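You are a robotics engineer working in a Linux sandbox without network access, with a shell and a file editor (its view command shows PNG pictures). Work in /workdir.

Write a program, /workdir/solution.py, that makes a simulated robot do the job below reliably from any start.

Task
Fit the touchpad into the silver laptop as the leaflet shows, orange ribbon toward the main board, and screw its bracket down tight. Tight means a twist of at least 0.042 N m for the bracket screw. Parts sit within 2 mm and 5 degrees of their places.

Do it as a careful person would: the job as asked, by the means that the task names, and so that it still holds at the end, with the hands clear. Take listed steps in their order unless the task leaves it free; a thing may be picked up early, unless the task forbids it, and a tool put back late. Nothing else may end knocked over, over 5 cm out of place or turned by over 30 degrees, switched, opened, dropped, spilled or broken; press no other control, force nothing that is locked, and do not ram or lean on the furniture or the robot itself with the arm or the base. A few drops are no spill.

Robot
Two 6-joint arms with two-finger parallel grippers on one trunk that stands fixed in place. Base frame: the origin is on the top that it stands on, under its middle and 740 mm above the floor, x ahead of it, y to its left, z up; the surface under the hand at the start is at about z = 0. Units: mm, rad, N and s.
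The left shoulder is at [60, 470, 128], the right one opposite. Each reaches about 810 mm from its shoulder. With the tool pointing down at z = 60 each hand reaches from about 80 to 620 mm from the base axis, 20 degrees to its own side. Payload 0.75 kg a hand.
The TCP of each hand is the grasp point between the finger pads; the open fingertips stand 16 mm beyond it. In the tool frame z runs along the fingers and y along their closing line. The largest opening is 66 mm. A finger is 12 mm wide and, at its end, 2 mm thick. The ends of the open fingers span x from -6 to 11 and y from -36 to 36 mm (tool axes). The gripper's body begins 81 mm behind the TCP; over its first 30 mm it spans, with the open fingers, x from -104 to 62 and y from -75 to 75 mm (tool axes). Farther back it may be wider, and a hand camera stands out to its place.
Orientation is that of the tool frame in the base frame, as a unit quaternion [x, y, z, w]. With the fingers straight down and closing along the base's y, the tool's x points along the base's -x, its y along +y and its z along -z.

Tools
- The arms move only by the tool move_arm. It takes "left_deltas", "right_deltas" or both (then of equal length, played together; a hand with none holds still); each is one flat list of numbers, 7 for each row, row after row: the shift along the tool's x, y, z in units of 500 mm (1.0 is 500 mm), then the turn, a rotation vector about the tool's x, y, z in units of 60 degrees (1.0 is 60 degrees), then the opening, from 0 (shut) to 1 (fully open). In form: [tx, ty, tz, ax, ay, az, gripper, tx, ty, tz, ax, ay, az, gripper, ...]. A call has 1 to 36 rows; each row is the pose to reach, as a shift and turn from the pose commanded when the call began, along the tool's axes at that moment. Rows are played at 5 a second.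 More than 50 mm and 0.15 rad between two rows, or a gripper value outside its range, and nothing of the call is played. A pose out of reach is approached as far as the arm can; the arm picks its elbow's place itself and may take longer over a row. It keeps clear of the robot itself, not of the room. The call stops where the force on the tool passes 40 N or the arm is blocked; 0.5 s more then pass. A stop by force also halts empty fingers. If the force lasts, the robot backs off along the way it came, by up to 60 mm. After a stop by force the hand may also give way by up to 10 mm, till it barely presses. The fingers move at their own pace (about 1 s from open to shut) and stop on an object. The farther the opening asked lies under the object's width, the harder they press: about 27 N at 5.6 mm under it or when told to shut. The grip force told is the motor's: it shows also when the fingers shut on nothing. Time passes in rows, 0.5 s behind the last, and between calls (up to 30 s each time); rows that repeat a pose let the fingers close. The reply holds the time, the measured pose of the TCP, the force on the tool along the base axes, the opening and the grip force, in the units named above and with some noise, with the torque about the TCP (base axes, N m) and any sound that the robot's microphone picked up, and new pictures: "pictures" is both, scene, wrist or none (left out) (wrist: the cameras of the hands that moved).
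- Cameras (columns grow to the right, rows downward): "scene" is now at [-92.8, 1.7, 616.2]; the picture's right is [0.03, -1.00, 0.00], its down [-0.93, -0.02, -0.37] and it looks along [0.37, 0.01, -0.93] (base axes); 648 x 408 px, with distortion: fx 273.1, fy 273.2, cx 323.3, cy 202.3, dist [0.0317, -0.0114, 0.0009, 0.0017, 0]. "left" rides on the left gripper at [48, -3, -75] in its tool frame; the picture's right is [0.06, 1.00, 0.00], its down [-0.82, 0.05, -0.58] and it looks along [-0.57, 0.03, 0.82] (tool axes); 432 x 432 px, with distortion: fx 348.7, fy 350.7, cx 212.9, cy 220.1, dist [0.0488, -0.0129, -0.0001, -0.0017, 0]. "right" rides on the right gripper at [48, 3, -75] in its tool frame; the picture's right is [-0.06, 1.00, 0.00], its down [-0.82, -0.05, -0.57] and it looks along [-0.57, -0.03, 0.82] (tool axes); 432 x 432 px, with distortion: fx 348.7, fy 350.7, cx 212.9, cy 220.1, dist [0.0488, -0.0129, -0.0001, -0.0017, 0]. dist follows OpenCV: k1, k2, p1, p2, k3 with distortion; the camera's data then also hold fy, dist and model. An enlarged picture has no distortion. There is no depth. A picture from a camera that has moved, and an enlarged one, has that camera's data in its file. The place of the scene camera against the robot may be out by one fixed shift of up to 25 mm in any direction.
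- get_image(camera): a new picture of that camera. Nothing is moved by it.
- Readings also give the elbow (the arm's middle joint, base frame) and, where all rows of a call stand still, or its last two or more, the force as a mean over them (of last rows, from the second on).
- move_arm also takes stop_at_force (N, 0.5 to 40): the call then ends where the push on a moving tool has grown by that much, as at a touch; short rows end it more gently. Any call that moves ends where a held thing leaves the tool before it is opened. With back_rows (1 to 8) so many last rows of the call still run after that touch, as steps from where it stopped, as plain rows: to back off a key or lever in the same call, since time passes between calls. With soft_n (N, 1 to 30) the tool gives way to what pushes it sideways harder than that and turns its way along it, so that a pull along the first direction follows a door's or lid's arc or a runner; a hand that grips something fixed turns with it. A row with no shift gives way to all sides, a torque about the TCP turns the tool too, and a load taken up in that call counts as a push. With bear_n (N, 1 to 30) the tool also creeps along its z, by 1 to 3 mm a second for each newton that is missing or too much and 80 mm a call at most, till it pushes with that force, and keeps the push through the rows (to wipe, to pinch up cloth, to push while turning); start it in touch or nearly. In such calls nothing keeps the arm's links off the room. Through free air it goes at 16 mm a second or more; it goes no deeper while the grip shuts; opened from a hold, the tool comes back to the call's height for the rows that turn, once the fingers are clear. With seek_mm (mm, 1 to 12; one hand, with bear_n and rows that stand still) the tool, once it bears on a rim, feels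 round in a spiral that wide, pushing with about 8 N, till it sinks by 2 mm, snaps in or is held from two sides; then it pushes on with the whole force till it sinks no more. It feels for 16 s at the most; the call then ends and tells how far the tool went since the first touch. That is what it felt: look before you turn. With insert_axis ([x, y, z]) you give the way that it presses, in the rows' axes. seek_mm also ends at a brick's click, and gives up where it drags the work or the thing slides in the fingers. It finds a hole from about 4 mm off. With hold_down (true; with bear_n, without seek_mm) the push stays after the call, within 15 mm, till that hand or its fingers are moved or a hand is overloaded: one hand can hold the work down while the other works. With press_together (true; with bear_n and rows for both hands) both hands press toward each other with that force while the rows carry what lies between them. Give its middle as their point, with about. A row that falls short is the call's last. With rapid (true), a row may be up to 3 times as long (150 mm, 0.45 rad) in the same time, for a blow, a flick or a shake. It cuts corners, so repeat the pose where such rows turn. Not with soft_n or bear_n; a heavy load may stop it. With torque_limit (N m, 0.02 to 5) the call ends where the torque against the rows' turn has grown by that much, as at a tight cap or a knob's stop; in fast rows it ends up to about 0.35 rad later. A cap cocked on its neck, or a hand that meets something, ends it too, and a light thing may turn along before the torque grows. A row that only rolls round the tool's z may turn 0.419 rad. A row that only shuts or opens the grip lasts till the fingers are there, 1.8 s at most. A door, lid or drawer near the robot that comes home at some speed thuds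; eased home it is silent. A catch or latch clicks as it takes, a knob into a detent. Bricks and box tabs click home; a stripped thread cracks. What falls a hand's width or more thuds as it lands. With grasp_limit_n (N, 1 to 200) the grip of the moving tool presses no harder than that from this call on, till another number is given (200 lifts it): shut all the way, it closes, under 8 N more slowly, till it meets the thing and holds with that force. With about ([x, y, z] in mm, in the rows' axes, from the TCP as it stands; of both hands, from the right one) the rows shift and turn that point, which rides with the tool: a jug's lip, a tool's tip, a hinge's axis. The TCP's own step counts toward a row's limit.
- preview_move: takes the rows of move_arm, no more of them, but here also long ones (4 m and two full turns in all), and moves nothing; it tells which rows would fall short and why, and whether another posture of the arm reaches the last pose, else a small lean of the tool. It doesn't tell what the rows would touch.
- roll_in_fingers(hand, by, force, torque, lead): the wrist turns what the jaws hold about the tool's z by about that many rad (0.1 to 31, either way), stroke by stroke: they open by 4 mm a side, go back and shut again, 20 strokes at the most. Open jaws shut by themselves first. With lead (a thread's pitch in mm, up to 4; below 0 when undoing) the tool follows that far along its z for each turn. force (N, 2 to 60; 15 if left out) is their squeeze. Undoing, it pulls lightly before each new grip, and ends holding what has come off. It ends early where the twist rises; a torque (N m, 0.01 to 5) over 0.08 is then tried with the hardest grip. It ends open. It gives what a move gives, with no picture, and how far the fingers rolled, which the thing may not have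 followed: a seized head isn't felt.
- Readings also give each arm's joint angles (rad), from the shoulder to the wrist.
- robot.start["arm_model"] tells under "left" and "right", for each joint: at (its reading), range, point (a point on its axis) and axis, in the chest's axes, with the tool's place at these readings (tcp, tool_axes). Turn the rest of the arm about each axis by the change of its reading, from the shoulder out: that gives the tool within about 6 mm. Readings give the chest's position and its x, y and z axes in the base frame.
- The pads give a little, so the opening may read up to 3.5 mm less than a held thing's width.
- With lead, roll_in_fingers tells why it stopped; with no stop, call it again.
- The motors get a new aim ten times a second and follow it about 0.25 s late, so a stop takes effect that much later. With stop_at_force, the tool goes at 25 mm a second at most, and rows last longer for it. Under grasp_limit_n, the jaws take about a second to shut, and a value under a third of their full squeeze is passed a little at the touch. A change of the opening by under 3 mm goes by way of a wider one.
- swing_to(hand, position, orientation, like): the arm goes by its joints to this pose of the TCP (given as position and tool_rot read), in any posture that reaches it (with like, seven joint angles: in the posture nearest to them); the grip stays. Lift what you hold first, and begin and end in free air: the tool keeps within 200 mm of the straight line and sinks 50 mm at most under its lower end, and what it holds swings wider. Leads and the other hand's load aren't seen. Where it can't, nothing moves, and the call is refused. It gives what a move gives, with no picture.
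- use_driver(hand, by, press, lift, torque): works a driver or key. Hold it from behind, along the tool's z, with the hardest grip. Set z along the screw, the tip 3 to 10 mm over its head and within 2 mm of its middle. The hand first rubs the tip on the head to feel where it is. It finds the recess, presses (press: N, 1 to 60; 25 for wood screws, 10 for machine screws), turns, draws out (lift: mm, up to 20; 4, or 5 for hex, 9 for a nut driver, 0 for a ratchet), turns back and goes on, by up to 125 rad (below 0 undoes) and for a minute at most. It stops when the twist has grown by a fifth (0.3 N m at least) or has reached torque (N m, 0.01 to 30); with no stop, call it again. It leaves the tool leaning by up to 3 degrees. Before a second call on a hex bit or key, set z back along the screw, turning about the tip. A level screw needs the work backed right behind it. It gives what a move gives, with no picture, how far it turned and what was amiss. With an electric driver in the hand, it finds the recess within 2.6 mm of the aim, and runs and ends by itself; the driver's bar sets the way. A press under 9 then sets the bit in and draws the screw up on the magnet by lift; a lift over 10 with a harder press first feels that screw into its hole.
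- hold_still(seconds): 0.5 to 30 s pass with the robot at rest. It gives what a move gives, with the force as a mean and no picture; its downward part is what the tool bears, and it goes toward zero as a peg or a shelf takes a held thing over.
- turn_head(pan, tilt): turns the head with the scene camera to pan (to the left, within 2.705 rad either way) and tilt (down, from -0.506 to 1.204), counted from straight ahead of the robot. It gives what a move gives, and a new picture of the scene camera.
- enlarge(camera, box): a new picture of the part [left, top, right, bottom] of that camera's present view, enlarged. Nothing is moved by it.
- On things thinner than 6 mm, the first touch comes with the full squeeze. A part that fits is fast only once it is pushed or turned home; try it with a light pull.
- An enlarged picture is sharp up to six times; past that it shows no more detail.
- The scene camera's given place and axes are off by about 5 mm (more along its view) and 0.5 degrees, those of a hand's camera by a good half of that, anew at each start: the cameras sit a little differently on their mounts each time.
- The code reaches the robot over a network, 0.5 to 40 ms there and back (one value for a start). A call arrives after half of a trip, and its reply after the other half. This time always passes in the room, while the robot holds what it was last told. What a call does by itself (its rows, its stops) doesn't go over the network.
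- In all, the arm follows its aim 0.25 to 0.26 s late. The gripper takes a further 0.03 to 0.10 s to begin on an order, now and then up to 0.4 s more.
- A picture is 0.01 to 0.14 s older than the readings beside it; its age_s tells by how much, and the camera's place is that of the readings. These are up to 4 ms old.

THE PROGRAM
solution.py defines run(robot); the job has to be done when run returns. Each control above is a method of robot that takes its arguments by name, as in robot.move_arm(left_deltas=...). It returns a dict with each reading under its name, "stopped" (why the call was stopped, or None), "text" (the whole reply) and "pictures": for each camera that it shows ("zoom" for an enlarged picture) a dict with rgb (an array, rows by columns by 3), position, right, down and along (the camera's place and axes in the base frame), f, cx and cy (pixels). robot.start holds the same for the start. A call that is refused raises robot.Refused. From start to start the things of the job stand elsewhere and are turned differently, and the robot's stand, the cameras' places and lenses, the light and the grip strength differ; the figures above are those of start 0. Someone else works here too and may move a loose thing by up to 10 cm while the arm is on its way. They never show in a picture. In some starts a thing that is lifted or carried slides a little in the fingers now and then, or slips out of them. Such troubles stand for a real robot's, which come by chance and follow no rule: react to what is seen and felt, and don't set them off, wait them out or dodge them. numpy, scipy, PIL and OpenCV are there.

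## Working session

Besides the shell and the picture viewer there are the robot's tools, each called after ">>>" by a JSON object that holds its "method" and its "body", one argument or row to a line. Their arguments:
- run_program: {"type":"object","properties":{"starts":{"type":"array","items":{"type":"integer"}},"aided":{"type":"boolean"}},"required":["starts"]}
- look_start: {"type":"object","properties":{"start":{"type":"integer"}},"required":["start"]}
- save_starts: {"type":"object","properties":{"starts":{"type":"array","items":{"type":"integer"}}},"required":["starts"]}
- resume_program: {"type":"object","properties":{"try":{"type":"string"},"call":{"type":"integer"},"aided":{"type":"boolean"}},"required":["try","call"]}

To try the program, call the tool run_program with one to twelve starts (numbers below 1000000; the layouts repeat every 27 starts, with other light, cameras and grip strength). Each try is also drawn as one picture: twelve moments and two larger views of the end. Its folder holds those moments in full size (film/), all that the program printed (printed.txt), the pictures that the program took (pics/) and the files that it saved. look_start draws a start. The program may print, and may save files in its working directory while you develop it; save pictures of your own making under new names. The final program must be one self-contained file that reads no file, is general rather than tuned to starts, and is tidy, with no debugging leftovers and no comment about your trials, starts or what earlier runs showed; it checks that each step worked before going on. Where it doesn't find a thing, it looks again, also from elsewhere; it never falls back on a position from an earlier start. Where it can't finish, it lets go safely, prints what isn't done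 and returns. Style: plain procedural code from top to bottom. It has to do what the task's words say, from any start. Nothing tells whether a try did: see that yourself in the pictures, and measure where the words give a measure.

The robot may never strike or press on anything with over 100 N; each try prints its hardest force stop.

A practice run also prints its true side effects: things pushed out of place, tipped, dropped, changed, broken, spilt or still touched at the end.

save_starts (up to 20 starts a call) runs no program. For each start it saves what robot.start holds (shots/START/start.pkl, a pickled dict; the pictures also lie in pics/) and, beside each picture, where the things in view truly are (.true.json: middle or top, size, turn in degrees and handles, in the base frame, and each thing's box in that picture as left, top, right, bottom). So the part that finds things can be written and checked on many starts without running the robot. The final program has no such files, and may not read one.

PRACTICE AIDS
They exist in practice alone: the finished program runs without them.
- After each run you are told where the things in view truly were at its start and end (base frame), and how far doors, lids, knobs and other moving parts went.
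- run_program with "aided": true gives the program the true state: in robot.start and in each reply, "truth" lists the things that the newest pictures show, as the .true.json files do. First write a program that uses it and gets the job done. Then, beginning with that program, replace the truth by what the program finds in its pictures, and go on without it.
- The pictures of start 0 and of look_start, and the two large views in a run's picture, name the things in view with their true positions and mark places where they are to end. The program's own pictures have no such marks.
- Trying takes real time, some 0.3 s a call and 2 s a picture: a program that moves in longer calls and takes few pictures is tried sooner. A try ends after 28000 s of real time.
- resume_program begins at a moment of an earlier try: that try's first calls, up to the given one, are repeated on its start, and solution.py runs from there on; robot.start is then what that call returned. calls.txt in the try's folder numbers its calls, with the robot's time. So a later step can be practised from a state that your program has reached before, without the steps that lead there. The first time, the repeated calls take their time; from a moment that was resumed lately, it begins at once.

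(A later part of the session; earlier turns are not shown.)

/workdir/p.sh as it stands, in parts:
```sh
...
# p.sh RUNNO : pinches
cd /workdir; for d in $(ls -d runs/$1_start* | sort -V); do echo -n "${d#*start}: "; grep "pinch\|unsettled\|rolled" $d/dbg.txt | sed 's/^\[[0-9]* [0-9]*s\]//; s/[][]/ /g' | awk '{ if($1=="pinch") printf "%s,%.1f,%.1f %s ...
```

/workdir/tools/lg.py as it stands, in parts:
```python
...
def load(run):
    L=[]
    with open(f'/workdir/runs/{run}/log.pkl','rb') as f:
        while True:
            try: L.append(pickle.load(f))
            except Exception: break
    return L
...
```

```bash
cd /workdir; grep -n "" runs/061_start12/dbg.txt | sed -n '/\[25[0-9] /,/\[29[0-9] /p' | cut -c1-170 | head -50; echo; grep -B8 -A3 "TROUBLE" runs/061_start4/dbg.txt | cut -c1-250
```

```text
131:[250 262s] grasp screw rack [ 114.35 -297.97   14.11] 0.18 0.0
132:[256 269s] locate screw rack 0.7 1.0 [ 0.2   0.04 -0.61 -0.07  0.04  0.35] @ [ 120.37 -285.06    7.76]
133:[259 271s] locate screw rack 0.21 0.98 [-0.7   0.44  0.56  0.02 -0.1   0.09] @ [ 119.67 -284.63    8.32]
134:[259 271s] locate screw's head 0.73 1.0 [-0.04 -0.    0.01 -0.    0.   -0.  ] @ [ 113.3  -299.45   17.11]
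135:[260 274s] tap -4 [-0.13  0.49  3.48] 3.9 0.36
136:[261 276s] tap 1.0 [-0.56 -1.   -0.14] 11.3 0.11
137:[262 278s] tap 1.74 [-0.24 -1.03 -0.14] 15.8 0.4
138:[263 281s] tap -1.5 [0.52 0.29 1.22] 4.3 0.27
139:[267 283s] locate screw 0.84 0.79 [-0.25  0.2   0.05 -0.   -0.   -0.  ] @ [ 113.07 -299.19   17.03]
140:[268 284s] pinch 5.8 [-0.53  0.54 -0.1 ]  t0 [93, -308, 14] y-113 t7
141:[276 296s] locate screw 1.0 1.0 [-0.06 -0.1   0.    0.    0.01 -0.  ] @ [165.63  90.11  34.64]
142:[276 296s] held [ 2.41 -0.   -2.95] [148, 81, 30] y54 t7
143:[276 296s] locate hole 0.72 0.96 [-1.18 -0.56 -0.    0.   -0.   -0.  ] @ [170.5   96.41  14.6 ]
144:[277 299s] tap -4 [-0.53  1.24  4.67] -1.5 0.55
145:[278 301s] tap 1.0 [0.99 0.63 0.84] -0.2 0.28
146:[279 303s] tap 0.76 [ 0.12 -0.62  1.02] 0.2 0.44
147:[280 306s] tap 1.9 [-0.13  0.19  0.64] -1.0 0.34
148:[281 308s] tap 1.9 [-2.64 -4.32 -2.17] 2.1 1.68
149:[282 310s] tap 1.9 [-0.43 -2.17 -1.68] 2.2 0.89
150:[282 310s] sunk [-0.43 -2.17 -1.68] [153, 85, 17] y47 t0
151:[283 312s] pressed -1.81 -0.76 1.9 [153, 85, 17] y46 t0
152:[283 312s] TROUBLE set_screw the screw sits askew in the fingers
153:[287 315s] STOP ['right hand out of reach, approached as far as the arm can: row 1 (row 1: joint 2 at its end (1 is at the shoulder); short by 17.0 mm and 0.017 rad)'
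154:[287 315s] TROUBLE set_screw the right arm was stopped on its way
155:[292 320s] STOP ['stops so far: 1, the hardest at 40 N', 'stopped in row 2 (right hand): the force on the tool passed its limit at 40 N (the readings are from after t

[303 340s] STEP check screw 3 420
[307 347s] locate bracket 0.2 0.75 [-0.18 -0.39  0.14  0.04 -0.05 -0.49] @ [152.22  33.57  14.74]
[307 347s] locate screw's head 0.74 0.95 [-0.27  0.89 -0.01  0.    0.   -0.  ] @ [166.02  92.46  20.29]
[307 347s] STARTED [-0.27  0.89] [153, 86, 17] y-160 t0
[307 347s] STEP set screw 4 428
[308 347s] grasp screw rack [ 137.48 -281.01   14.95] 0.08 0.0
[309 347s] DETOUR 0 [165.06  92.35  31.04] [ 137.48 -281.01   84.95]
[311 349s] STOP ['right hand out of reach, approached as far as the arm can: row 6 (row 6: the arm is stretched; short by 10.0 mm and 0.0 rad)'] [162.49  82.59 161.78] [-1.  -4.1 -0.3]
[311 349s] TROUBLE set_screw the right arm was stopped on its way
[312 349s] grasp screw rack [ 137.48 -281.01   14.95] 0.08 0.0
[318 357s] locate screw rack 0.54 1.0 [ 0.5   0.34  0.42  0.04 -0.01 -0.24] @ [ 116.38 -238.94    9.68]
[321 359s] locate screw rack 0.33 0.98 [-0.3  -0.06  0.2  -0.03 -0.03  0.2 ] @ [ 116.08 -239.      9.88]
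```

```bash
cd /workdir; cat src/e_shapes.py; grep "rack" runs/061_start17/dbg.txt | head -5 | cut -c1-200; grep "grasp screw rack\|STOP" runs/057_start17/dbg.txt runs/057_start10/dbg.txt | cut -c1-260 | head -20
```

```text
# ---------------------------------------------------------------- the shapes of the things
#
# Each thing's x runs along it, and its y toward the main board where it belongs in the laptop. Its origin is the
# middle of its top face; the seat's is the middle of its floor.

POSTS = [(-58, -14.05), (58, 14.05), (-58, 14.05), (58, -14.05)]
POST_TOP = 4.55
RACK_HOLES = [32.2 * k for k in (-1.5, -0.5, 0.5, 1.5)]
RACK_TO_HEAD = 8.8
SCREW_LENGTH = 8.2
HEAD_HEIGHT = 3.8
DRIVER_LENGTH = 136.0
TUBE_TOP = 38.0

# Round bodies, as (height, radius) pairs.
CAP = [(-14, 8.0), (-12, 8.5), (-3, 8.5), (0, 6.0)]
HANDLE = [(-67, 9.7), (-14, 9.7)]
COLLAR = [(-86, 3.8), (-78, 6.95), (-67, 6.95)]
SHAFT = [(6, 2.15), (50, 2.15)]
BLADE = [(0, 1.28), (1.4, 2.15), (6, 2.15)]
FOOT = [(-8, 34.3), (0, 34.3)]
TUBE = [(0, 12), (90, 12)]


def round_body(profile, count=32):
    return np.vstack([circle(0, 0, z, radius, ANY, count=count)[:, :3] for z, radius in profile])


def laptop_outline():
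    """What stays in sight of the laptop when the parts are in: the ribbon's lead and the main board's edge."""
    return np.vstack([rectangle(-6, 6, 29.55, 58, 0.2, WARM),
                      line((-90, 58.08, 0.2), (-8, 58.08, 0.2), -LIGHT, step=3),
                      line((8, 58.08, 0.2), (90, 58.08, 0.2), -LIGHT, step=3)])


def posts_outline():
    return np.vstack([laptop_outline()] + [circle(x, y, POST_TOP, 4.15, WARM, POST_TOP) for x, y in POSTS])


def seat_outline():
    return np.vstack([posts_outline(), rectangle(-48, 48, -27, 27, 0, -LIGHT, cut=9.2)])


def pad_outline():
    board = np.vstack([rectangle(-47.5, 47.5, -26.5, 26.5, 0, GREEN, cut=2.1),
                       rectangle(-28.55, 40.28, -21.54, 21.32, 0, LIGHT, cut=1.1),
                       rectangle(-27.69, 39.42, -20.68, 20.46, 0, -LIGHT, cut=1.1)])
    ribbon = [line((-9.1, 26, 0.2), (-9.1, 22, 0.2), WARM, step=0.7),
              line((9.1, 22, 0.2), (9.1, 26, 0.2), WARM, step=0.7),
              line((8, 26.6, 0.2), (-8, 26.6, 0.2), WARM, step=0.7),
              line((-10, 14.37, 0.2), (10, 14.37, 0.2), LIGHT, step=0.7)]
    return np.vstack([board[(np.abs(board[:, 0]) > 13) | (board[:, 1] < 0)], *ribbon])


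def bracket_outline(colour):
    ends = rectangle(-64, 64, -20, 20, 0, colour, 1.2)
    windows = [circle(x, 0, 0, 9.13, colour, 1.2, 36, True) for x in (-26, 0, 26)]
    holes = [circle(x, y, 0, 2.0, colour, 1.2, 16, True) for x, y in POSTS]
    return np.vstack([ends[np.abs(ends[:, 0]) > 46], *windows, *holes])


def hole_outline():
    """The brass post, as it shows through a hole of the bracket."""
    return circle(0, 0, -0.4, 2.2, -BRASS, 0.5, 48, True)


def rack_outline(screws):
    heads = [moved(head_outline(24), at(x, 0, RACK_TO_HEAD)) for x in screws]
    return np.vstack([rectangle(-65, 65, -20, 20, 0, WARM, 9), *heads])


def head_outline(count=48):
    return circle(0, 0, -0.7, 3.38, -LIGHT, HEAD_HEIGHT - 0.7, count)


def rim_outline(width, colour):
    """The middle of that half of a head's rim where a hand's camera doesn't see the head's mirroring wall."""
    outline = circle(0, 0, -0.9, 3.45, colour, count=192)
    return outline[(outline[:, 0] > -0.2) & (np.abs(outline[:, 1]) < width / 2)]


def collar_outline(eye):
    outline = silhouette(round_body(COLLAR, 96), eye, WARM, [round_body(HANDLE)], 0.3)
    return outline[outline[:, 2] < -82]


def driver_outline(eye):
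    return np.vstack([silhouette(round_body(CAP, 48), eye, WARM),
                      silhouette(round_body(COLLAR, 64), eye, WARM, [round_body(HANDLE)])])


def bit_outline(eye):
    """The two crossed blades and the shaft above them, about the screwdriver's end."""
    blade = np.vstack([box(radius, 0.46, z, z) for z, radius in BLADE])
    bodies = [blade, blade[:, [1, 0, 2]], round_body(SHAFT)]
    outline = np.vstack([silhouette(body, eye, -LIGHT, bodies[:k] + bodies[k + 1:], step)
                         for k, (body, step) in enumerate(zip(bodies, (0.15, 0.15, 1)))])
    return outline[outline[:, 2] < 20]


def stand_outline(eye):
    return silhouette(round_body(FOOT, 64), eye, -GREEN, [round_body(TUBE)], 3)


def socket_outline():
    return circle(0, 0, 0, 2.65, -LIGHT, count=48)


def finger_outline(width):
    """The edges of both fingers, about the point between their tips."""
    edges = [((8.52, -0.14, -0.11), (-1.2, -0.14, -0.03), (0, -1, 0.3)),
             ((-1.55, -0.14, -0.03), (-11.73, 2.6, -30), (-1, -1, 0)),
             ((8.52, -0.14, -0.11), (8.52, 1.43, -0.11), (1, 0, 0)),
             ((8.52, 1.43, -0.11), (12.47, 10.39, -20), (1, 0, 0))]
    finger = []
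    for a, b, out in edges:
        finger.append(line(a, b, -LIGHT, step=0.7))
        finger[-1][:, 6:9] = out
    finger = np.vstack(finger)
    finger[:, 1] += width / 2
    return np.vstack([finger, finger * np.r_[np.tile((1, -1, 1), 3), np.ones(4)]])


def finger_body(width, side):
    corners = np.array([(-1.6, -0.2, 0), (8.6, -0.2, 0), (8.6, 1.5, 0), (-1.6, 1.5, 0),
                        (-27, 6, -75), (24, 6, -75), (24, 36, -75), (-27, 36, -75)])
    return (corners + (0, width / 2, 0)) * (1, side, 1)


def box(x, y, z0, z1):
    return np.array([(i * x, j * y, z) for i in (-1, 1) for j in (-1, 1) for z in (z0, z1)], float)


[20 14s] tile bracket [ 90. 240.] 0.52 [ 52. 300.] -90.01
[21 14s] locate bracket 0.53 1.0 [-3.27 -7.19 14.75 -0.3   0.08  2.07] @ [ 48.73 292.81  27.95]
[71 57s] STEP fit the bracket 80
[72 57s] grasp bracket [ 48.86 289.11  13.2 ] -0.04 0.0
[76 61s] locate bracket 0.48 1.0 [ 2.03  0.29 -1.41  0.04 -0.36  0.07] @ [ 50.75 293.1   11.79]
runs/057_start17/dbg.txt:[135 110s] grasp screw rack [  -4.62 -152.15   14.35] -0.14 0.0
runs/057_start17/dbg.txt:[143 117s] STOP ["right hand out of reach, approached as far as the arm can: row 3 (row 3: the arm would meet the robot's body; short by 8.0 mm and 0.0 rad)"] [   2.97 -145.82   30.44] [ 0.2 -6.   0. ]
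runs/057_start17/dbg.txt:[144 118s] STOP ["right hand out of reach, approached as far as the arm can: row 3 (row 3: the arm would meet the robot's body; short by 18.0 mm and 0.017 rad)"] [   2.77 -144.55   31.29] [-0.2  1.3  1.2]
runs/057_start17/dbg.txt:[145 119s] STOP ["right hand out of reach, approached as far as the arm can: row 3 (row 3: the arm would meet the robot's body; short by 22.0 mm and 0.035 rad)"] [   2.74 -143.29   32.38] [ 0.8 -1.   2.4]
runs/057_start17/dbg.txt:[146 120s] STOP ["right hand out of reach, approached as far as the arm can: row 3 (row 3: the arm would meet the robot's body; short by 30.0 mm and 0.017 rad)"] [   2.91 -142.48   32.14] [-0.8 -1.9  1.4]
runs/057_start17/dbg.txt:[147 122s] STOP ["right hand out of reach, approached as far as the arm can: row 3 (row 3: the arm would meet the robot's body; short by 34.0 mm and 0.017 rad)"] [   4.16 -141.86   30.76] [ 0.6 -1.7  1.1]
runs/057_start17/dbg.txt:[148 123s] STOP ["right hand out of reach, approached as far as the arm can: row 3 (row 3: the arm would meet the robot's body; short by 33.0 mm and 0.035 rad)"] [   4.2  -141.42   30.05] [ 0.5 -2.3  0.8]
runs/057_start17/dbg.txt:[149 124s] STOP ["right hand out of reach, approached as far as the arm can: row 1 (row 1: the arm would meet the robot's body; short by 6.0 mm and 0.017 rad)"] [   4.29 -141.97   29.97] [ 0.5 -2.9  0.7]
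runs/057_start17/dbg.txt:[150 126s] STOP ['stops so far: 1, the hardest at 44 N', 'stopped in row 9 (right hand): the force on the tool passed its limit at 44 N (the readings are from after the stop); the commanded pose is now the measured one'] [  -2.67 -147.
runs/057_start17/dbg.txt:[225 197s] grasp screw rack [  -3.42 -153.33   15.65] -0.12 0.0
runs/057_start17/dbg.txt:[233 204s] STOP ["right hand out of reach, approached as far as the arm can: row 3 (row 3: the arm would meet the robot's body; short by 9.0 mm and 0.0 rad)", 'stops so far: 1, the hardest at 44 N'] [   0.49 -146.4    31.46] [ 0.6 -5.8
runs/057_start17/dbg.txt:[234 205s] STOP ["right hand out of reach, approached as far as the arm can: row 3 (row 3: the arm would meet the robot's body; short by 20.0 mm and 0.017 rad)", 'stops so far: 1, the hardest at 44 N'] [   1.06 -145.89   31.66] [ 1.7 -
runs/057_start17/dbg.txt:[235 206s] STOP ["right hand out of reach, approached as far as the arm can: row 3 (row 3: the arm would meet the robot's body; short by 27.0 mm and 0.035 rad)", 'stops so far: 1, the hardest at 44 N'] [   1.2  -145.86   31.84] [-0.1 -
runs/057_start17/dbg.txt:[236 207s] STOP ["right hand out of reach, approached as far as the arm can: row 3 (row 3: the arm would meet the robot's body; short by 31.0 mm and 0.035 rad)", 'stops so far: 1, the hardest at 44 N'] [   1.01 -145.1    32.49] [ 0.7 -
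runs/057_start17/dbg.txt:[237 208s] STOP ["right hand out of reach, approached as far as the arm can: row 3 (row 3: the arm would meet the robot's body; short by 39.0 mm and 0.035 rad)", 'stops so far: 1, the hardest at 44 N'] [   1.46 -144.59   32.47] [ 0.4 -
runs/057_start17/dbg.txt:[238 209s] STOP ["right hand out of reach, approached as far as the arm can: row 3 (row 3: the arm would meet the robot's body; short by 35.0 mm and 0.035 rad)", 'stops so far: 1, the hardest at 44 N'] [   1.41 -142.01   32.51] [-0.9  
runs/057_start17/dbg.txt:[239 212s] STOP ['stops so far: 2, the hardest at 50 N', 'stopped in row 9 (right hand): the force on the tool passed its limit at 50 N (the readings are from after the stop); the commanded pose is now the measured one'] [  -0.75 -148.
runs/057_start17/dbg.txt:[316 284s] grasp screw rack [  -3.42 -153.     15.07] -0.12 0.0
runs/057_start17/dbg.txt:[331 297s] grasp screw rack [ 24.72 -94.21  14.35] -0.13 0.0
runs/057_start17/dbg.txt:[341 308s] STOP ["right hand out of reach, approached as far as the arm can: row 3 (row 3: the arm would meet the robot's body; short by 10.0 mm and 0.0 rad)", 'stops so far: 2, the hardest at 50 N'] [ 22.07 -97.67  30.17] [ 0.2  8.3 -
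```

```bash
cd /workdir; python3 - <<E
import json,glob
for s in range(27):
    f=glob.glob(f'shots/{s}/pics/*scene*.true.json')
    d=json.load(open(f[0]))
    L=d if isinstance(d,list) else d.get('things',d)
    out=[]
    for t in L:
        n=t['name']
        if 'rack' in n or 'stand' in n or 'holder' in n: out.append('%s %s y%s'%(n[-8:],[round(v) for v in t.get('centre',t.get('top'))][:2],t.get('yaw')))
    print(s,' | '.join(out))
E
```

```text
0  bracket [190, 367] y-108.0 | er stand [324, -285] y-85.0 | rew rack [14, -237] y-77.0
1  bracket [139, 297] y-83.0 | er stand [296, -268] y-91.0 | rew rack [165, -234] y-96.0
2  bracket [188, 338] y-111.0 | er stand [281, -269] y-116.0 | rew rack [44, -226] y-99.0
3  bracket [176, 359] y-90.0 | er stand [326, -292] y-93.0 | rew rack [87, -260] y-62.0
4  bracket [194, 324] y-101.0 | er stand [213, -188] y-78.0 | rew rack [101, -243] y-65.0
5  bracket [219, 341] y-87.0 | er stand [233, -257] y-95.0 | rew rack [56, -257] y-85.0
6  bracket [39, 317] y-93.0 | er stand [231, -270] y-111.0 | rew rack [39, -210] y-94.0
7  bracket [163, 320] y-95.0 | er stand [188, -291] y-87.0 | rew rack [14, -232] y-89.0
8  bracket [177, 321] y-100.0 | er stand [307, -276] y-83.0 | rew rack [146, -264] y-51.0
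9  bracket [232, 314] y-102.0 | er stand [329, -264] y-128.0 | rew rack [135, -255] y-71.0
10  bracket [94, 298] y-94.0 | er stand [205, -233] y-70.0 | rew rack [40, -134] y-97.0
11  bracket [206, 308] y-57.0 | er stand [304, -240] y-86.0 | rew rack [22, -252] y-63.0
12  bracket [222, 386] y-116.0 | er stand [212, -287] y-100.0 | rew rack [100, -294] y-113.0
13  bracket [202, 332] y-111.0 | er stand [254, -227] y-93.0 | rew rack [95, -284] y-84.0
14  bracket [132, 314] y-89.0 | er stand [265, -218] y-57.0 | rew rack [154, -303] y-86.0
15  bracket [196, 344] y-87.0 | er stand [238, -278] y-127.0 | rew rack [120, -258] y-74.0
16  bracket [164, 304] y-78.0 | er stand [302, -204] y-81.0 | rew rack [171, -243] y-85.0
17  bracket [72, 303] y-88.0 | er stand [316, -268] y-66.0 | rew rack [28, -129] y-117.0
18  bracket [166, 318] y-79.0 | er stand [298, -266] y-97.0 | rew rack [175, -215] y-95.0
19  bracket [137, 295] y-92.0 | er stand [197, -250] y-95.0 | rew rack [10, -238] y-78.0
20  bracket [223, 327] y-64.0 | er stand [225, -236] y-93.0 | rew rack [95, -285] y-81.0
21  bracket [200, 325] y-106.0 | er stand [283, -199] y-117.0 | rew rack [79, -252] y-62.0
22  bracket [18, 325] y-90.0 | er stand [354, -251] y-102.0 | rew rack [172, -268] y-93.0
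23  bracket [192, 303] y-92.0 | er stand [230, -229] y-64.0 | rew rack [104, -273] y-91.0
24  bracket [104, 303] y-95.0 | er stand [216, -279] y-77.0 | rew rack [66, -240] y-92.0
25  bracket [161, 324] y-84.0 | er stand [190, -211] y-111.0 | rew rack [83, -272] y-71.0
26  bracket [203, 370] y-100.0 | er stand [207, -215] y-100.0 | rew rack [115, -295] y-102.0
```

```bash
cd /workdir; cat tools/vz.py | head -40; cat rs.sh; cat src/x0.py | head -50; python3 - <<E
import pickle
L=[]
with open('runs/061_start17/log.pkl','rb') as f:
    while True:
        try: L.append(pickle.load(f))
        except EOFError: break
k=0
for d in L:
    if d['what']=='preview_move' and d['n']>130:
        print(d['n'],d['text'][:330].replace('\n',' | ')); k+=1
        if k>19: break
print(L[-1]['arms']['right']['offset'], L[-1]['job']['rack']['pose'])
E
```

```text
from tools.lg import *
def dbg(*a): pass
def shot(*a,**k): pass
DEG=np.array([1,1,1,57.3,57.3,57.3]); TAG={}
for f in sorted(glob.glob('/workdir/src/[a-w]_*.py')): exec(compile(open(f).read(),f,'exec'))
def campose(p):
    T=np.eye(4); U,_,V=np.linalg.svd(np.c_[p['right'],p['down'],p['along']]); T[:3,:3]=U@V; T[:3,3]=p['position']; return T
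def draw(view,items,k=2,raw=None):
    im=np.clip(view['rgb'][:,:,::-1] if raw is None else raw[:,:,::-1],0,255).astype('u1').copy()
    e=cv2.morphologyEx(view['clear'],cv2.MORPH_GRADIENT,np.ones((2,2),'u1'))>0; im[e]=(255,128,0)
    im=cv2.resize(im,None,fx=k,fy=k,interpolation=cv2.INTER_CUBIC)
    for o,T in items:
        _,px,n,d,s=lay_out(view,o,T)
        for p,ok,dd in zip(px,s,d):
            if abs(p).max()<5000: cv2.circle(im,tuple(int(v) for v in (((p+.5)*k-.5)*8).round()),8,((0,0,255) if dd<1 else (0,255,255)) if ok else (255,0,255),-1,cv2.LINE_AA,3)
    return im
from scipy.optimize import least_squares
def bundle(views,Ts,build,par,free,rounds=3,span=3,slack=[30]*3+[.2]*3,priors=None,reach=0.5,minshare=.5):
    par=dict(par)
    for r in range(rounds):
        H=np.zeros((len(free),)*2); g=np.zeros(len(free)); allr=[]
        for i,v in enumerate(views):
            vs=v if isinstance(v,list) else [v]
            pr=None if priors is None else priors[i]
            Ts[i],sh,_=fit([(v,build(par,v)) for v in vs],Ts[i],slack,reach,pr)
            if sh<minshare: continue
            A=[np.zeros((6,len(free)))];B=[np.diag(2/np.array(slack))];R=[np.zeros(6) if pr is None else 2*gap(np.eye(4),inv(Ts[i])@pr)/slack]
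            for v in vs:
                o=build(par,v); os_=[build({**par,k:par[k]+1e-4},v) for k in free]
                pts,px,n,d,s=lay_out(v,o,Ts[i])
                sc=v['f']/np.median(project(v,apply(Ts[i],pts))[1])
                off=find_edges(v,px,n,o[:,9:12],max(span,span*sc/6)); ok=s&np.isfinite(off)&(d<2.5)
                sg=np.hypot(max(.35,.04*sc)*span/3,d)[ok]; res=off[ok]/sg; w=1/np.sqrt(1+(res/2)**2)/sg
                def dv(P,T): return ((project(v,apply(T,P))[0]-px)*n).sum(1)[ok]
                A.append(np.array([dv(pts+(q[:,:3]-o[:,:3] if len(q)==len(o) else 0),Ts[i])/1e-4 for q in os_]).T*w[:,None])
                B.append(np.array([dv(pts,Ts[i]@pose(e[:3],e[3:]))/1e-5 for e in np.eye(6)*1e-5]).T*w[:,None]); R.append(off[ok]*w); allr.append(off[ok])
            A,B,R=np.vstack(A),np.vstack(B),np.concatenate(R)
            Q=np.linalg.qr(B)[0]; A-=Q@(Q.T@A); H+=A.T@A; g+=A.T@R
        H+=np.eye(len(free)); dlt=np.linalg.solve(H,g)
        for k,x in zip(free,dlt): par[k]+=x
#!/bin/bash
# rs.sh RUN CALL exp.py : debug build that resumes
cd /workdir; python3 tools/resume.py $1 $2 > /tmp/res.py; cat $3 >> /tmp/res.py; ./build.sh /tmp/res.py
import numpy as np, pickle, time
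from scipy.spatial.transform import Rotation as Rot
DOWN=np.diag([-1.,1,-1])
S={}
LOG=[]
def Rz(a): return Rot.from_euler('z',a,degrees=True).as_matrix()
def note(r,what=None):
    S['r']={**S.get('r',{}),**r}
    d={k:v for k,v in r.items() if k!='pictures'}
    d['what']=what; d['cmd']={h:(S[h][0].copy(),S[h][1].copy()) for h in ('left','right') if h in S}
    d['pictures']=r.get('pictures',{}); d['state']={k:v for k,v in S['r'].items() if k not in('pictures','truth','text','arm_model')}; d['tag']=S.get('tag')
    LOG.append(0)
    with open('log.pkl','ab') as f: pickle.dump(d,f)
    return r
def read(h):
    return np.array(S['r'][h+'_position'],float),Rot.from_quat(S['r'][h+'_tool_rot']).as_matrix()
def init(robot):
    S['robot']=robot; note(robot.start)
    for h in ('left','right'):
        S[h]=read(h); S[h+'g']=min(1,S['r'][h+'_gripper_width']/66)
def go(h,p,R=None,g=None,step=30,hold=1,**kw):
    p0,R0=S[h]
    p=np.array(p,float); R=R0 if R is None else R
    g=S[h+'g'] if g is None else g
    d=R0.T@(p-p0); w=Rot.from_matrix(R0.T@R).as_rotvec()
    n=int(max(1,np.ceil(np.linalg.norm(d)/step),np.ceil(np.linalg.norm(w)/0.12)))
    rows=[]
    for i in list(range(1,n+1))+[n]*hold:
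        rows+=list(d*i/n/500)+list(w*i/n/(np.pi/3))+[g]
    r=S['robot'].move_arm(**{h+'_deltas':[float(x) for x in rows]},**kw)
    S[h]=(p,R); S[h+'g']=g
    note(r,'go')
    q,Q=read(h)
    if S.get('v'): print(len(LOG)-1,h,'cmd',p.round(1),'err',(q-p).round(1),'rot',np.degrees(Rot.from_matrix(Q@R.T).as_rotvec()).round(2),'F',r[h+'_wrist_force'],'M',r[h+'_moment'],'w',r[h+'_gripper_width'],r[h+'_gripper_force'],r['stopped'])
    return r
def pic(c):
    return note(S['robot'].get_image(camera=c),'pic '+c)['pictures'][c]
def zoom(c,box):
    return note(S['robot'].enlarge(camera=c,box=[float(b) for b in box]),'zoom '+c)['pictures']['zoom']
def proj(p,P):
    d=np.array(P,float)-p['position']
    x,y,z=d@p['right'],d@p['down'],d@p['along']
    return p['cx']+p['f']*x/z,p['cy']+p['f']*y/z
def szoom(P,h):
    u,v=proj(S['scene'],P)
    return zoom('scene',[u-h*1.5,v-h,u+h*1.5,v+h])
137 right hand would fall short: row 9, 10 (row 9: the arm would meet the robot's body; short by 15.0 mm and 0.0 rad; no clear posture reaches the last pose from here; it does with the tool turned by [-0.227, 0.14, 0.0] rad about the base axes)
138 right hand would fall short: row 5, 6, 7, 8, 9, 10 (row 5: the arm would meet the robot's body; short by 8.0 mm and 0.017 rad; no clear posture reaches the last pose from here; it does with the tool turned by [0.052, 0.262, 0.017] rad about the base axes)
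139 right hand would fall short: row 5, 6, 7, 8, 9, 10 (row 5: the arm would meet the robot's body; short by 32.0 mm and 0.052 rad; another posture of the arm reaches the last pose)
140 right hand would fall short: row 5, 9, 10 (row 5: the arm would meet the robot's body; short by 26.0 mm and 0.052 rad; no clear posture reaches the last pose from here; it does with the tool turned by [-0.209, 0.14, -0.017] rad about the base axes)
141 right hand would fall short: row 9, 10 (row 9: the arm would meet the robot's body; short by 14.0 mm and 0.0 rad; no clear posture reaches the last pose from here; it does with the tool turned by [-0.227, 0.14, 0.0] rad about the base axes)
142 right hand would fall short: row 5, 6, 7, 8, 9, 10 (row 5: the arm would meet the robot's body; short by 45.0 mm and 0.087 rad; no clear posture reaches the last pose from here; it does with the tool turned by [0.227, -0.14, 0.0] rad about the base axes)
143 right hand would fall short: row 5, 7, 9, 10 (row 5: the arm would meet the robot's body; short by 28.0 mm and 0.052 rad; no clear posture reaches the last pose from here; it does with the tool turned by [0.14, 0.209, 0.017] rad about the base axes)
144 right hand would fall short: row 5, 7, 9 (row 5: the arm would meet the robot's body; short by 32.0 mm and 0.052 rad; another posture of the arm reaches the last pose)
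145 right hand would fall short: row 9 (row 9: the arm would meet the robot's body; short by 14.0 mm and 0.0 rad; another posture of the arm reaches the last pose)
146 right hand would fall short: row 5, 7, 9, 10 (row 5: the arm would meet the robot's body; short by 30.0 mm and 0.052 rad; no clear posture reaches the last pose from here; it does with the tool turned by [0.14, 0.227, 0.017] rad about the base axes)
147 right hand would fall short: row 7, 9 (row 7: the arm would meet the robot's body; short by 5.0 mm and 0.0 rad; another posture of the arm reaches the last pose)
148 right hand would fall short: row 5, 7, 9, 10 (row 5: the arm would meet the robot's body; short by 39.0 mm and 0.087 rad; no clear posture reaches the last pose from here; it does with the tool turned by [-0.262, -0.052, -0.017] rad about the base axes)
149 right hand would fall short: row 9, 10 (row 9: the arm would meet the robot's body; short by 12.0 mm and 0.0 rad; another posture of the arm reaches the last pose)
150 right hand would fall short: row 5, 6, 7, 8, 9, 10 (row 5: the arm would meet the robot's body; short by 74.0 mm and 0.14 rad; another posture of the arm reaches the last pose)
151 right hand would fall short: row 5, 7, 9, 10 (row 5: the arm would meet the robot's body; short by 17.0 mm and 0.035 rad; no clear posture reaches the last pose from here; it does with the tool turned by [0.052, 0.262, 0.017] rad about the base axes)
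152 right hand would fall short: row 5, 7, 9, 10 (row 5: the arm would meet the robot's body; short by 11.0 mm and 0.017 rad; no clear posture reaches the last pose from here; it does with the tool turned by [0.244, 0.105, 0.017] rad about the base axes)
153 right hand would fall short: row 7, 9, 10 (row 7: the arm would meet the robot's body; short by 9.0 mm and 0.0 rad; another posture of the arm reaches the last pose)
154 right hand would fall short: row 5, 7, 9 (row 5: the arm would meet the robot's body; short by 44.0 mm and 0.122 rad; no clear posture reaches the last pose from here; it does with the tool turned by [-0.209, 0.14, -0.052] rad about the base axes)
155 right hand would fall short: row 9 (row 9: the arm would meet the robot's body; short by 13.0 mm and 0.0 rad; another posture of the arm reaches the last pose)
156 right hand would fall short: row 9, 10 (row 9: the arm would meet the robot's body; short by 15.0 mm and 0.0 rad; no clear posture reaches the last pose from here; it does with the tool turned by [-0.227, 0.14, 0.0] rad about the base axes)
[-6.94997970e-03 -2.59362817e-03  8.78145816e-03  5.82866180e-02
  9.68114914e-03  7.16581674e-02  4.24285212e-04 -3.29593070e-04
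 -1.74801204e+01 -1.33380199e+01 -1.40133205e-01] [[  -0.4492329     0.89341469    0.            3.21878924]
 [  -0.89341469   -0.4492329    -0.         -139.82560716]
 [  -0.            0.            1.            9.        ]
 [   0.            0.            0.            1.        ]]
```

```bash
cd /workdir; grep -h "grasp screw rack" runs/0[56]*_start*/dbg.txt | awk '{printf "%.1f %s\n", $(NF-1), $NF}' | sort | uniq -c | sort -rn | head -40 | column -c 160; grep "grasp screw rack" runs/0[56]*_start*/dbg.txt | awk '$NF>0' | cut -c1-120 | head; cat tools/ed.py
```

```text
runs/055_start12/dbg.txt:[336 401s] grasp screw rack [ 101.84 -326.07   13.97] 0.21 0.08
runs/055_start26/dbg.txt:[316 411s] grasp screw rack [ 121.58 -336.45   15.41] 0.15 0.08
runs/061_start26/dbg.txt:[484 526s] grasp screw rack [ 123.92 -338.11   16.58] 0.15 0.08
def sub(f,*pairs):
    f='/workdir/src/'+f if not f.startswith('/') else f
    s=open(f).read()
    for a,b in zip(pairs[::2],pairs[1::2]):
        assert s.count(a)==1,(s.count(a),a)
        s=s.replace(a,b)
    open(f,'w').write(s)
def redef(f,name,text):
    import re
    f='/workdir/src/'+f; s=open(f).read(); a=s.index('def '+name+'(')
    m=re.search(r'\n(?=[^\s)])',s[a:]); b=a+m.end() if m else len(s)
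    open(f,'w').write(s[:a]+(text.strip('\n')+'\n\n\n' if text else '')+s[b:])bash: column: command not found
```

```bash
cd /workdir; for s in 11 23 26 28 29; do echo -n "$s: "; grep " held\|rolled" runs/061_start$s/dbg.txt | sed 's/^\[[0-9]* [0-9]*s\]//; s/[][]/ /g' | awk '{if($1=="held") printf "%s ",$2; else printf "R "}'; echo; done; cat v.sh; sed -n 40,90p tools/vz.py
```

```text
11: 1.75 R 0.81 1.73 R 0.46 -0.63 R -1.1 1.4 R 0.38 1.85 R 1.13 
23: 2.01 R 1.21 1.8 R 0.58 0.16 R -0.7 1.48 R 0.92 1.82 R 1.14 
26: R R R 1.26 R -0.37 -1.22 R -1.92 2.39 R 1.27 1.6 R 0.19 -0.59 R -0.43 2.25 R 0.84 0.31 R -0.35 -0.87 R -0.91 
28: 1.53 R 0.59 1.45 R 0.21 -0.86 R -0.94 2.09 R 1.17 1.7 R 0.91 
29: 2.66 R 1.67 1.9 R 1.56 2.64 R 1.19 1.33 R 1.86 1.77 1.69 
#!/bin/bash
# v.sh RUN SLICE COLS
cd /workdir; python3 - <<F
from tools.vz import *
S=shots('$1'); S=${2:-S}; show(S,${3:-4},${4:-1},gamma=.7)
F
        for k,x in zip(free,dlt): par[k]+=x
    sd=np.sqrt(np.diag(np.linalg.inv(H)))
    print('mad px %.3f'%np.median(np.abs(np.concatenate(allr))),' '.join(f'{k}={par[k]:.2f}({s:.2f})' for k,s in zip(free,sd)))
    return par
def tool(s,h):
    return pose(s[h+'_position'],Rot.from_quat(s[h+'_tool_rot']).as_rotvec())
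def fuse(ch,s,h):
    q=np.array(s[h+'_joint angles'])[JOINTS]; T,J=forward(ch,q); w=1/np.array([.06]*3+[.0008]*3)
    A=np.vstack([J*w[:,None],np.eye(6)/.0006]); return q+np.linalg.lstsq(A,np.r_[gap(T,tool(s,h))*w,np.zeros(6)],rcond=None)[0],J,q
def table(L,ch,h):
    D=[]
    for l in L:
        if h+'_position' not in l: continue
        q,J,qr=fuse(ch,l,h); C=np.eye(4);C[:3,3],C[:3,:3]=l['cmd'][h]; qc=backward(ch,C,q)
        D.append((np.full(6,l['t']),qc,q,J.T@np.r_[np.array(l[h+'_wrist_force'])/1000,l[h+'_moment']],qr))
    return np.array(D)

def shots(run):
    S=[]
    with open(glob.glob(f'/workdir/runs/{run}/views.pkl')[0],'rb') as f:
        while True:
            try: s=pickle.load(f)
            except Exception: break
            v=s['view']; v['rgb']=v['rgb'].astype('f4'); v['clear']=np.unpackbits(v['clear'],1)[:,:v['rgb'].shape[1]]*np.uint8(255); S.append(s)
    return S
def show(S,cols=4,k=1,out='/tmp/a.png',marks=True,gamma=1):
    ims=[]
    for s in S:
        im=draw(s['view'],s['items'] if marks else [],k,255*(s['view']['rgb']/255)**gamma); cv2.putText(im,f"{s['n']} {s['name']}",(4,16),0,.55,(0,255,255),1); ims.append(im)
    mont(ims,out,cols)
import re
def notes(l):
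    return [x for x in l.get('text','').split('\n') if not re.match(r'(t:|left_|right_|chest|head pan|left joints allow|right joints allow)',x) and x.strip()]
def trace(run,h,a,b,point=(0,0,0)):
    L=load(run)
    for i in range(a,min(b+1,len(L)-1)):
        l=L[i]
        if l['what']!='move_arm' or h+'_deltas' not in l['kw']: continue
        A=L[i+1]['arms'][h]; A0=l['arms'][h]; T=tip(A)
        print(l['n'],l['t'],len(l['kw'][h+'_deltas'])//7,np.round(apply(T,point),2),'tilt',np.round(T[:2,2]*57.3,2),'dq',np.round((A['angles']-A0['angles'])*1000,1),'lag',np.round((backward(A['chain'],A['aim'],A['angles'])-A['angles'])*1000,1)[:5],'m',np.round(A0['lag'][:4].ravel()*1000,1))
```

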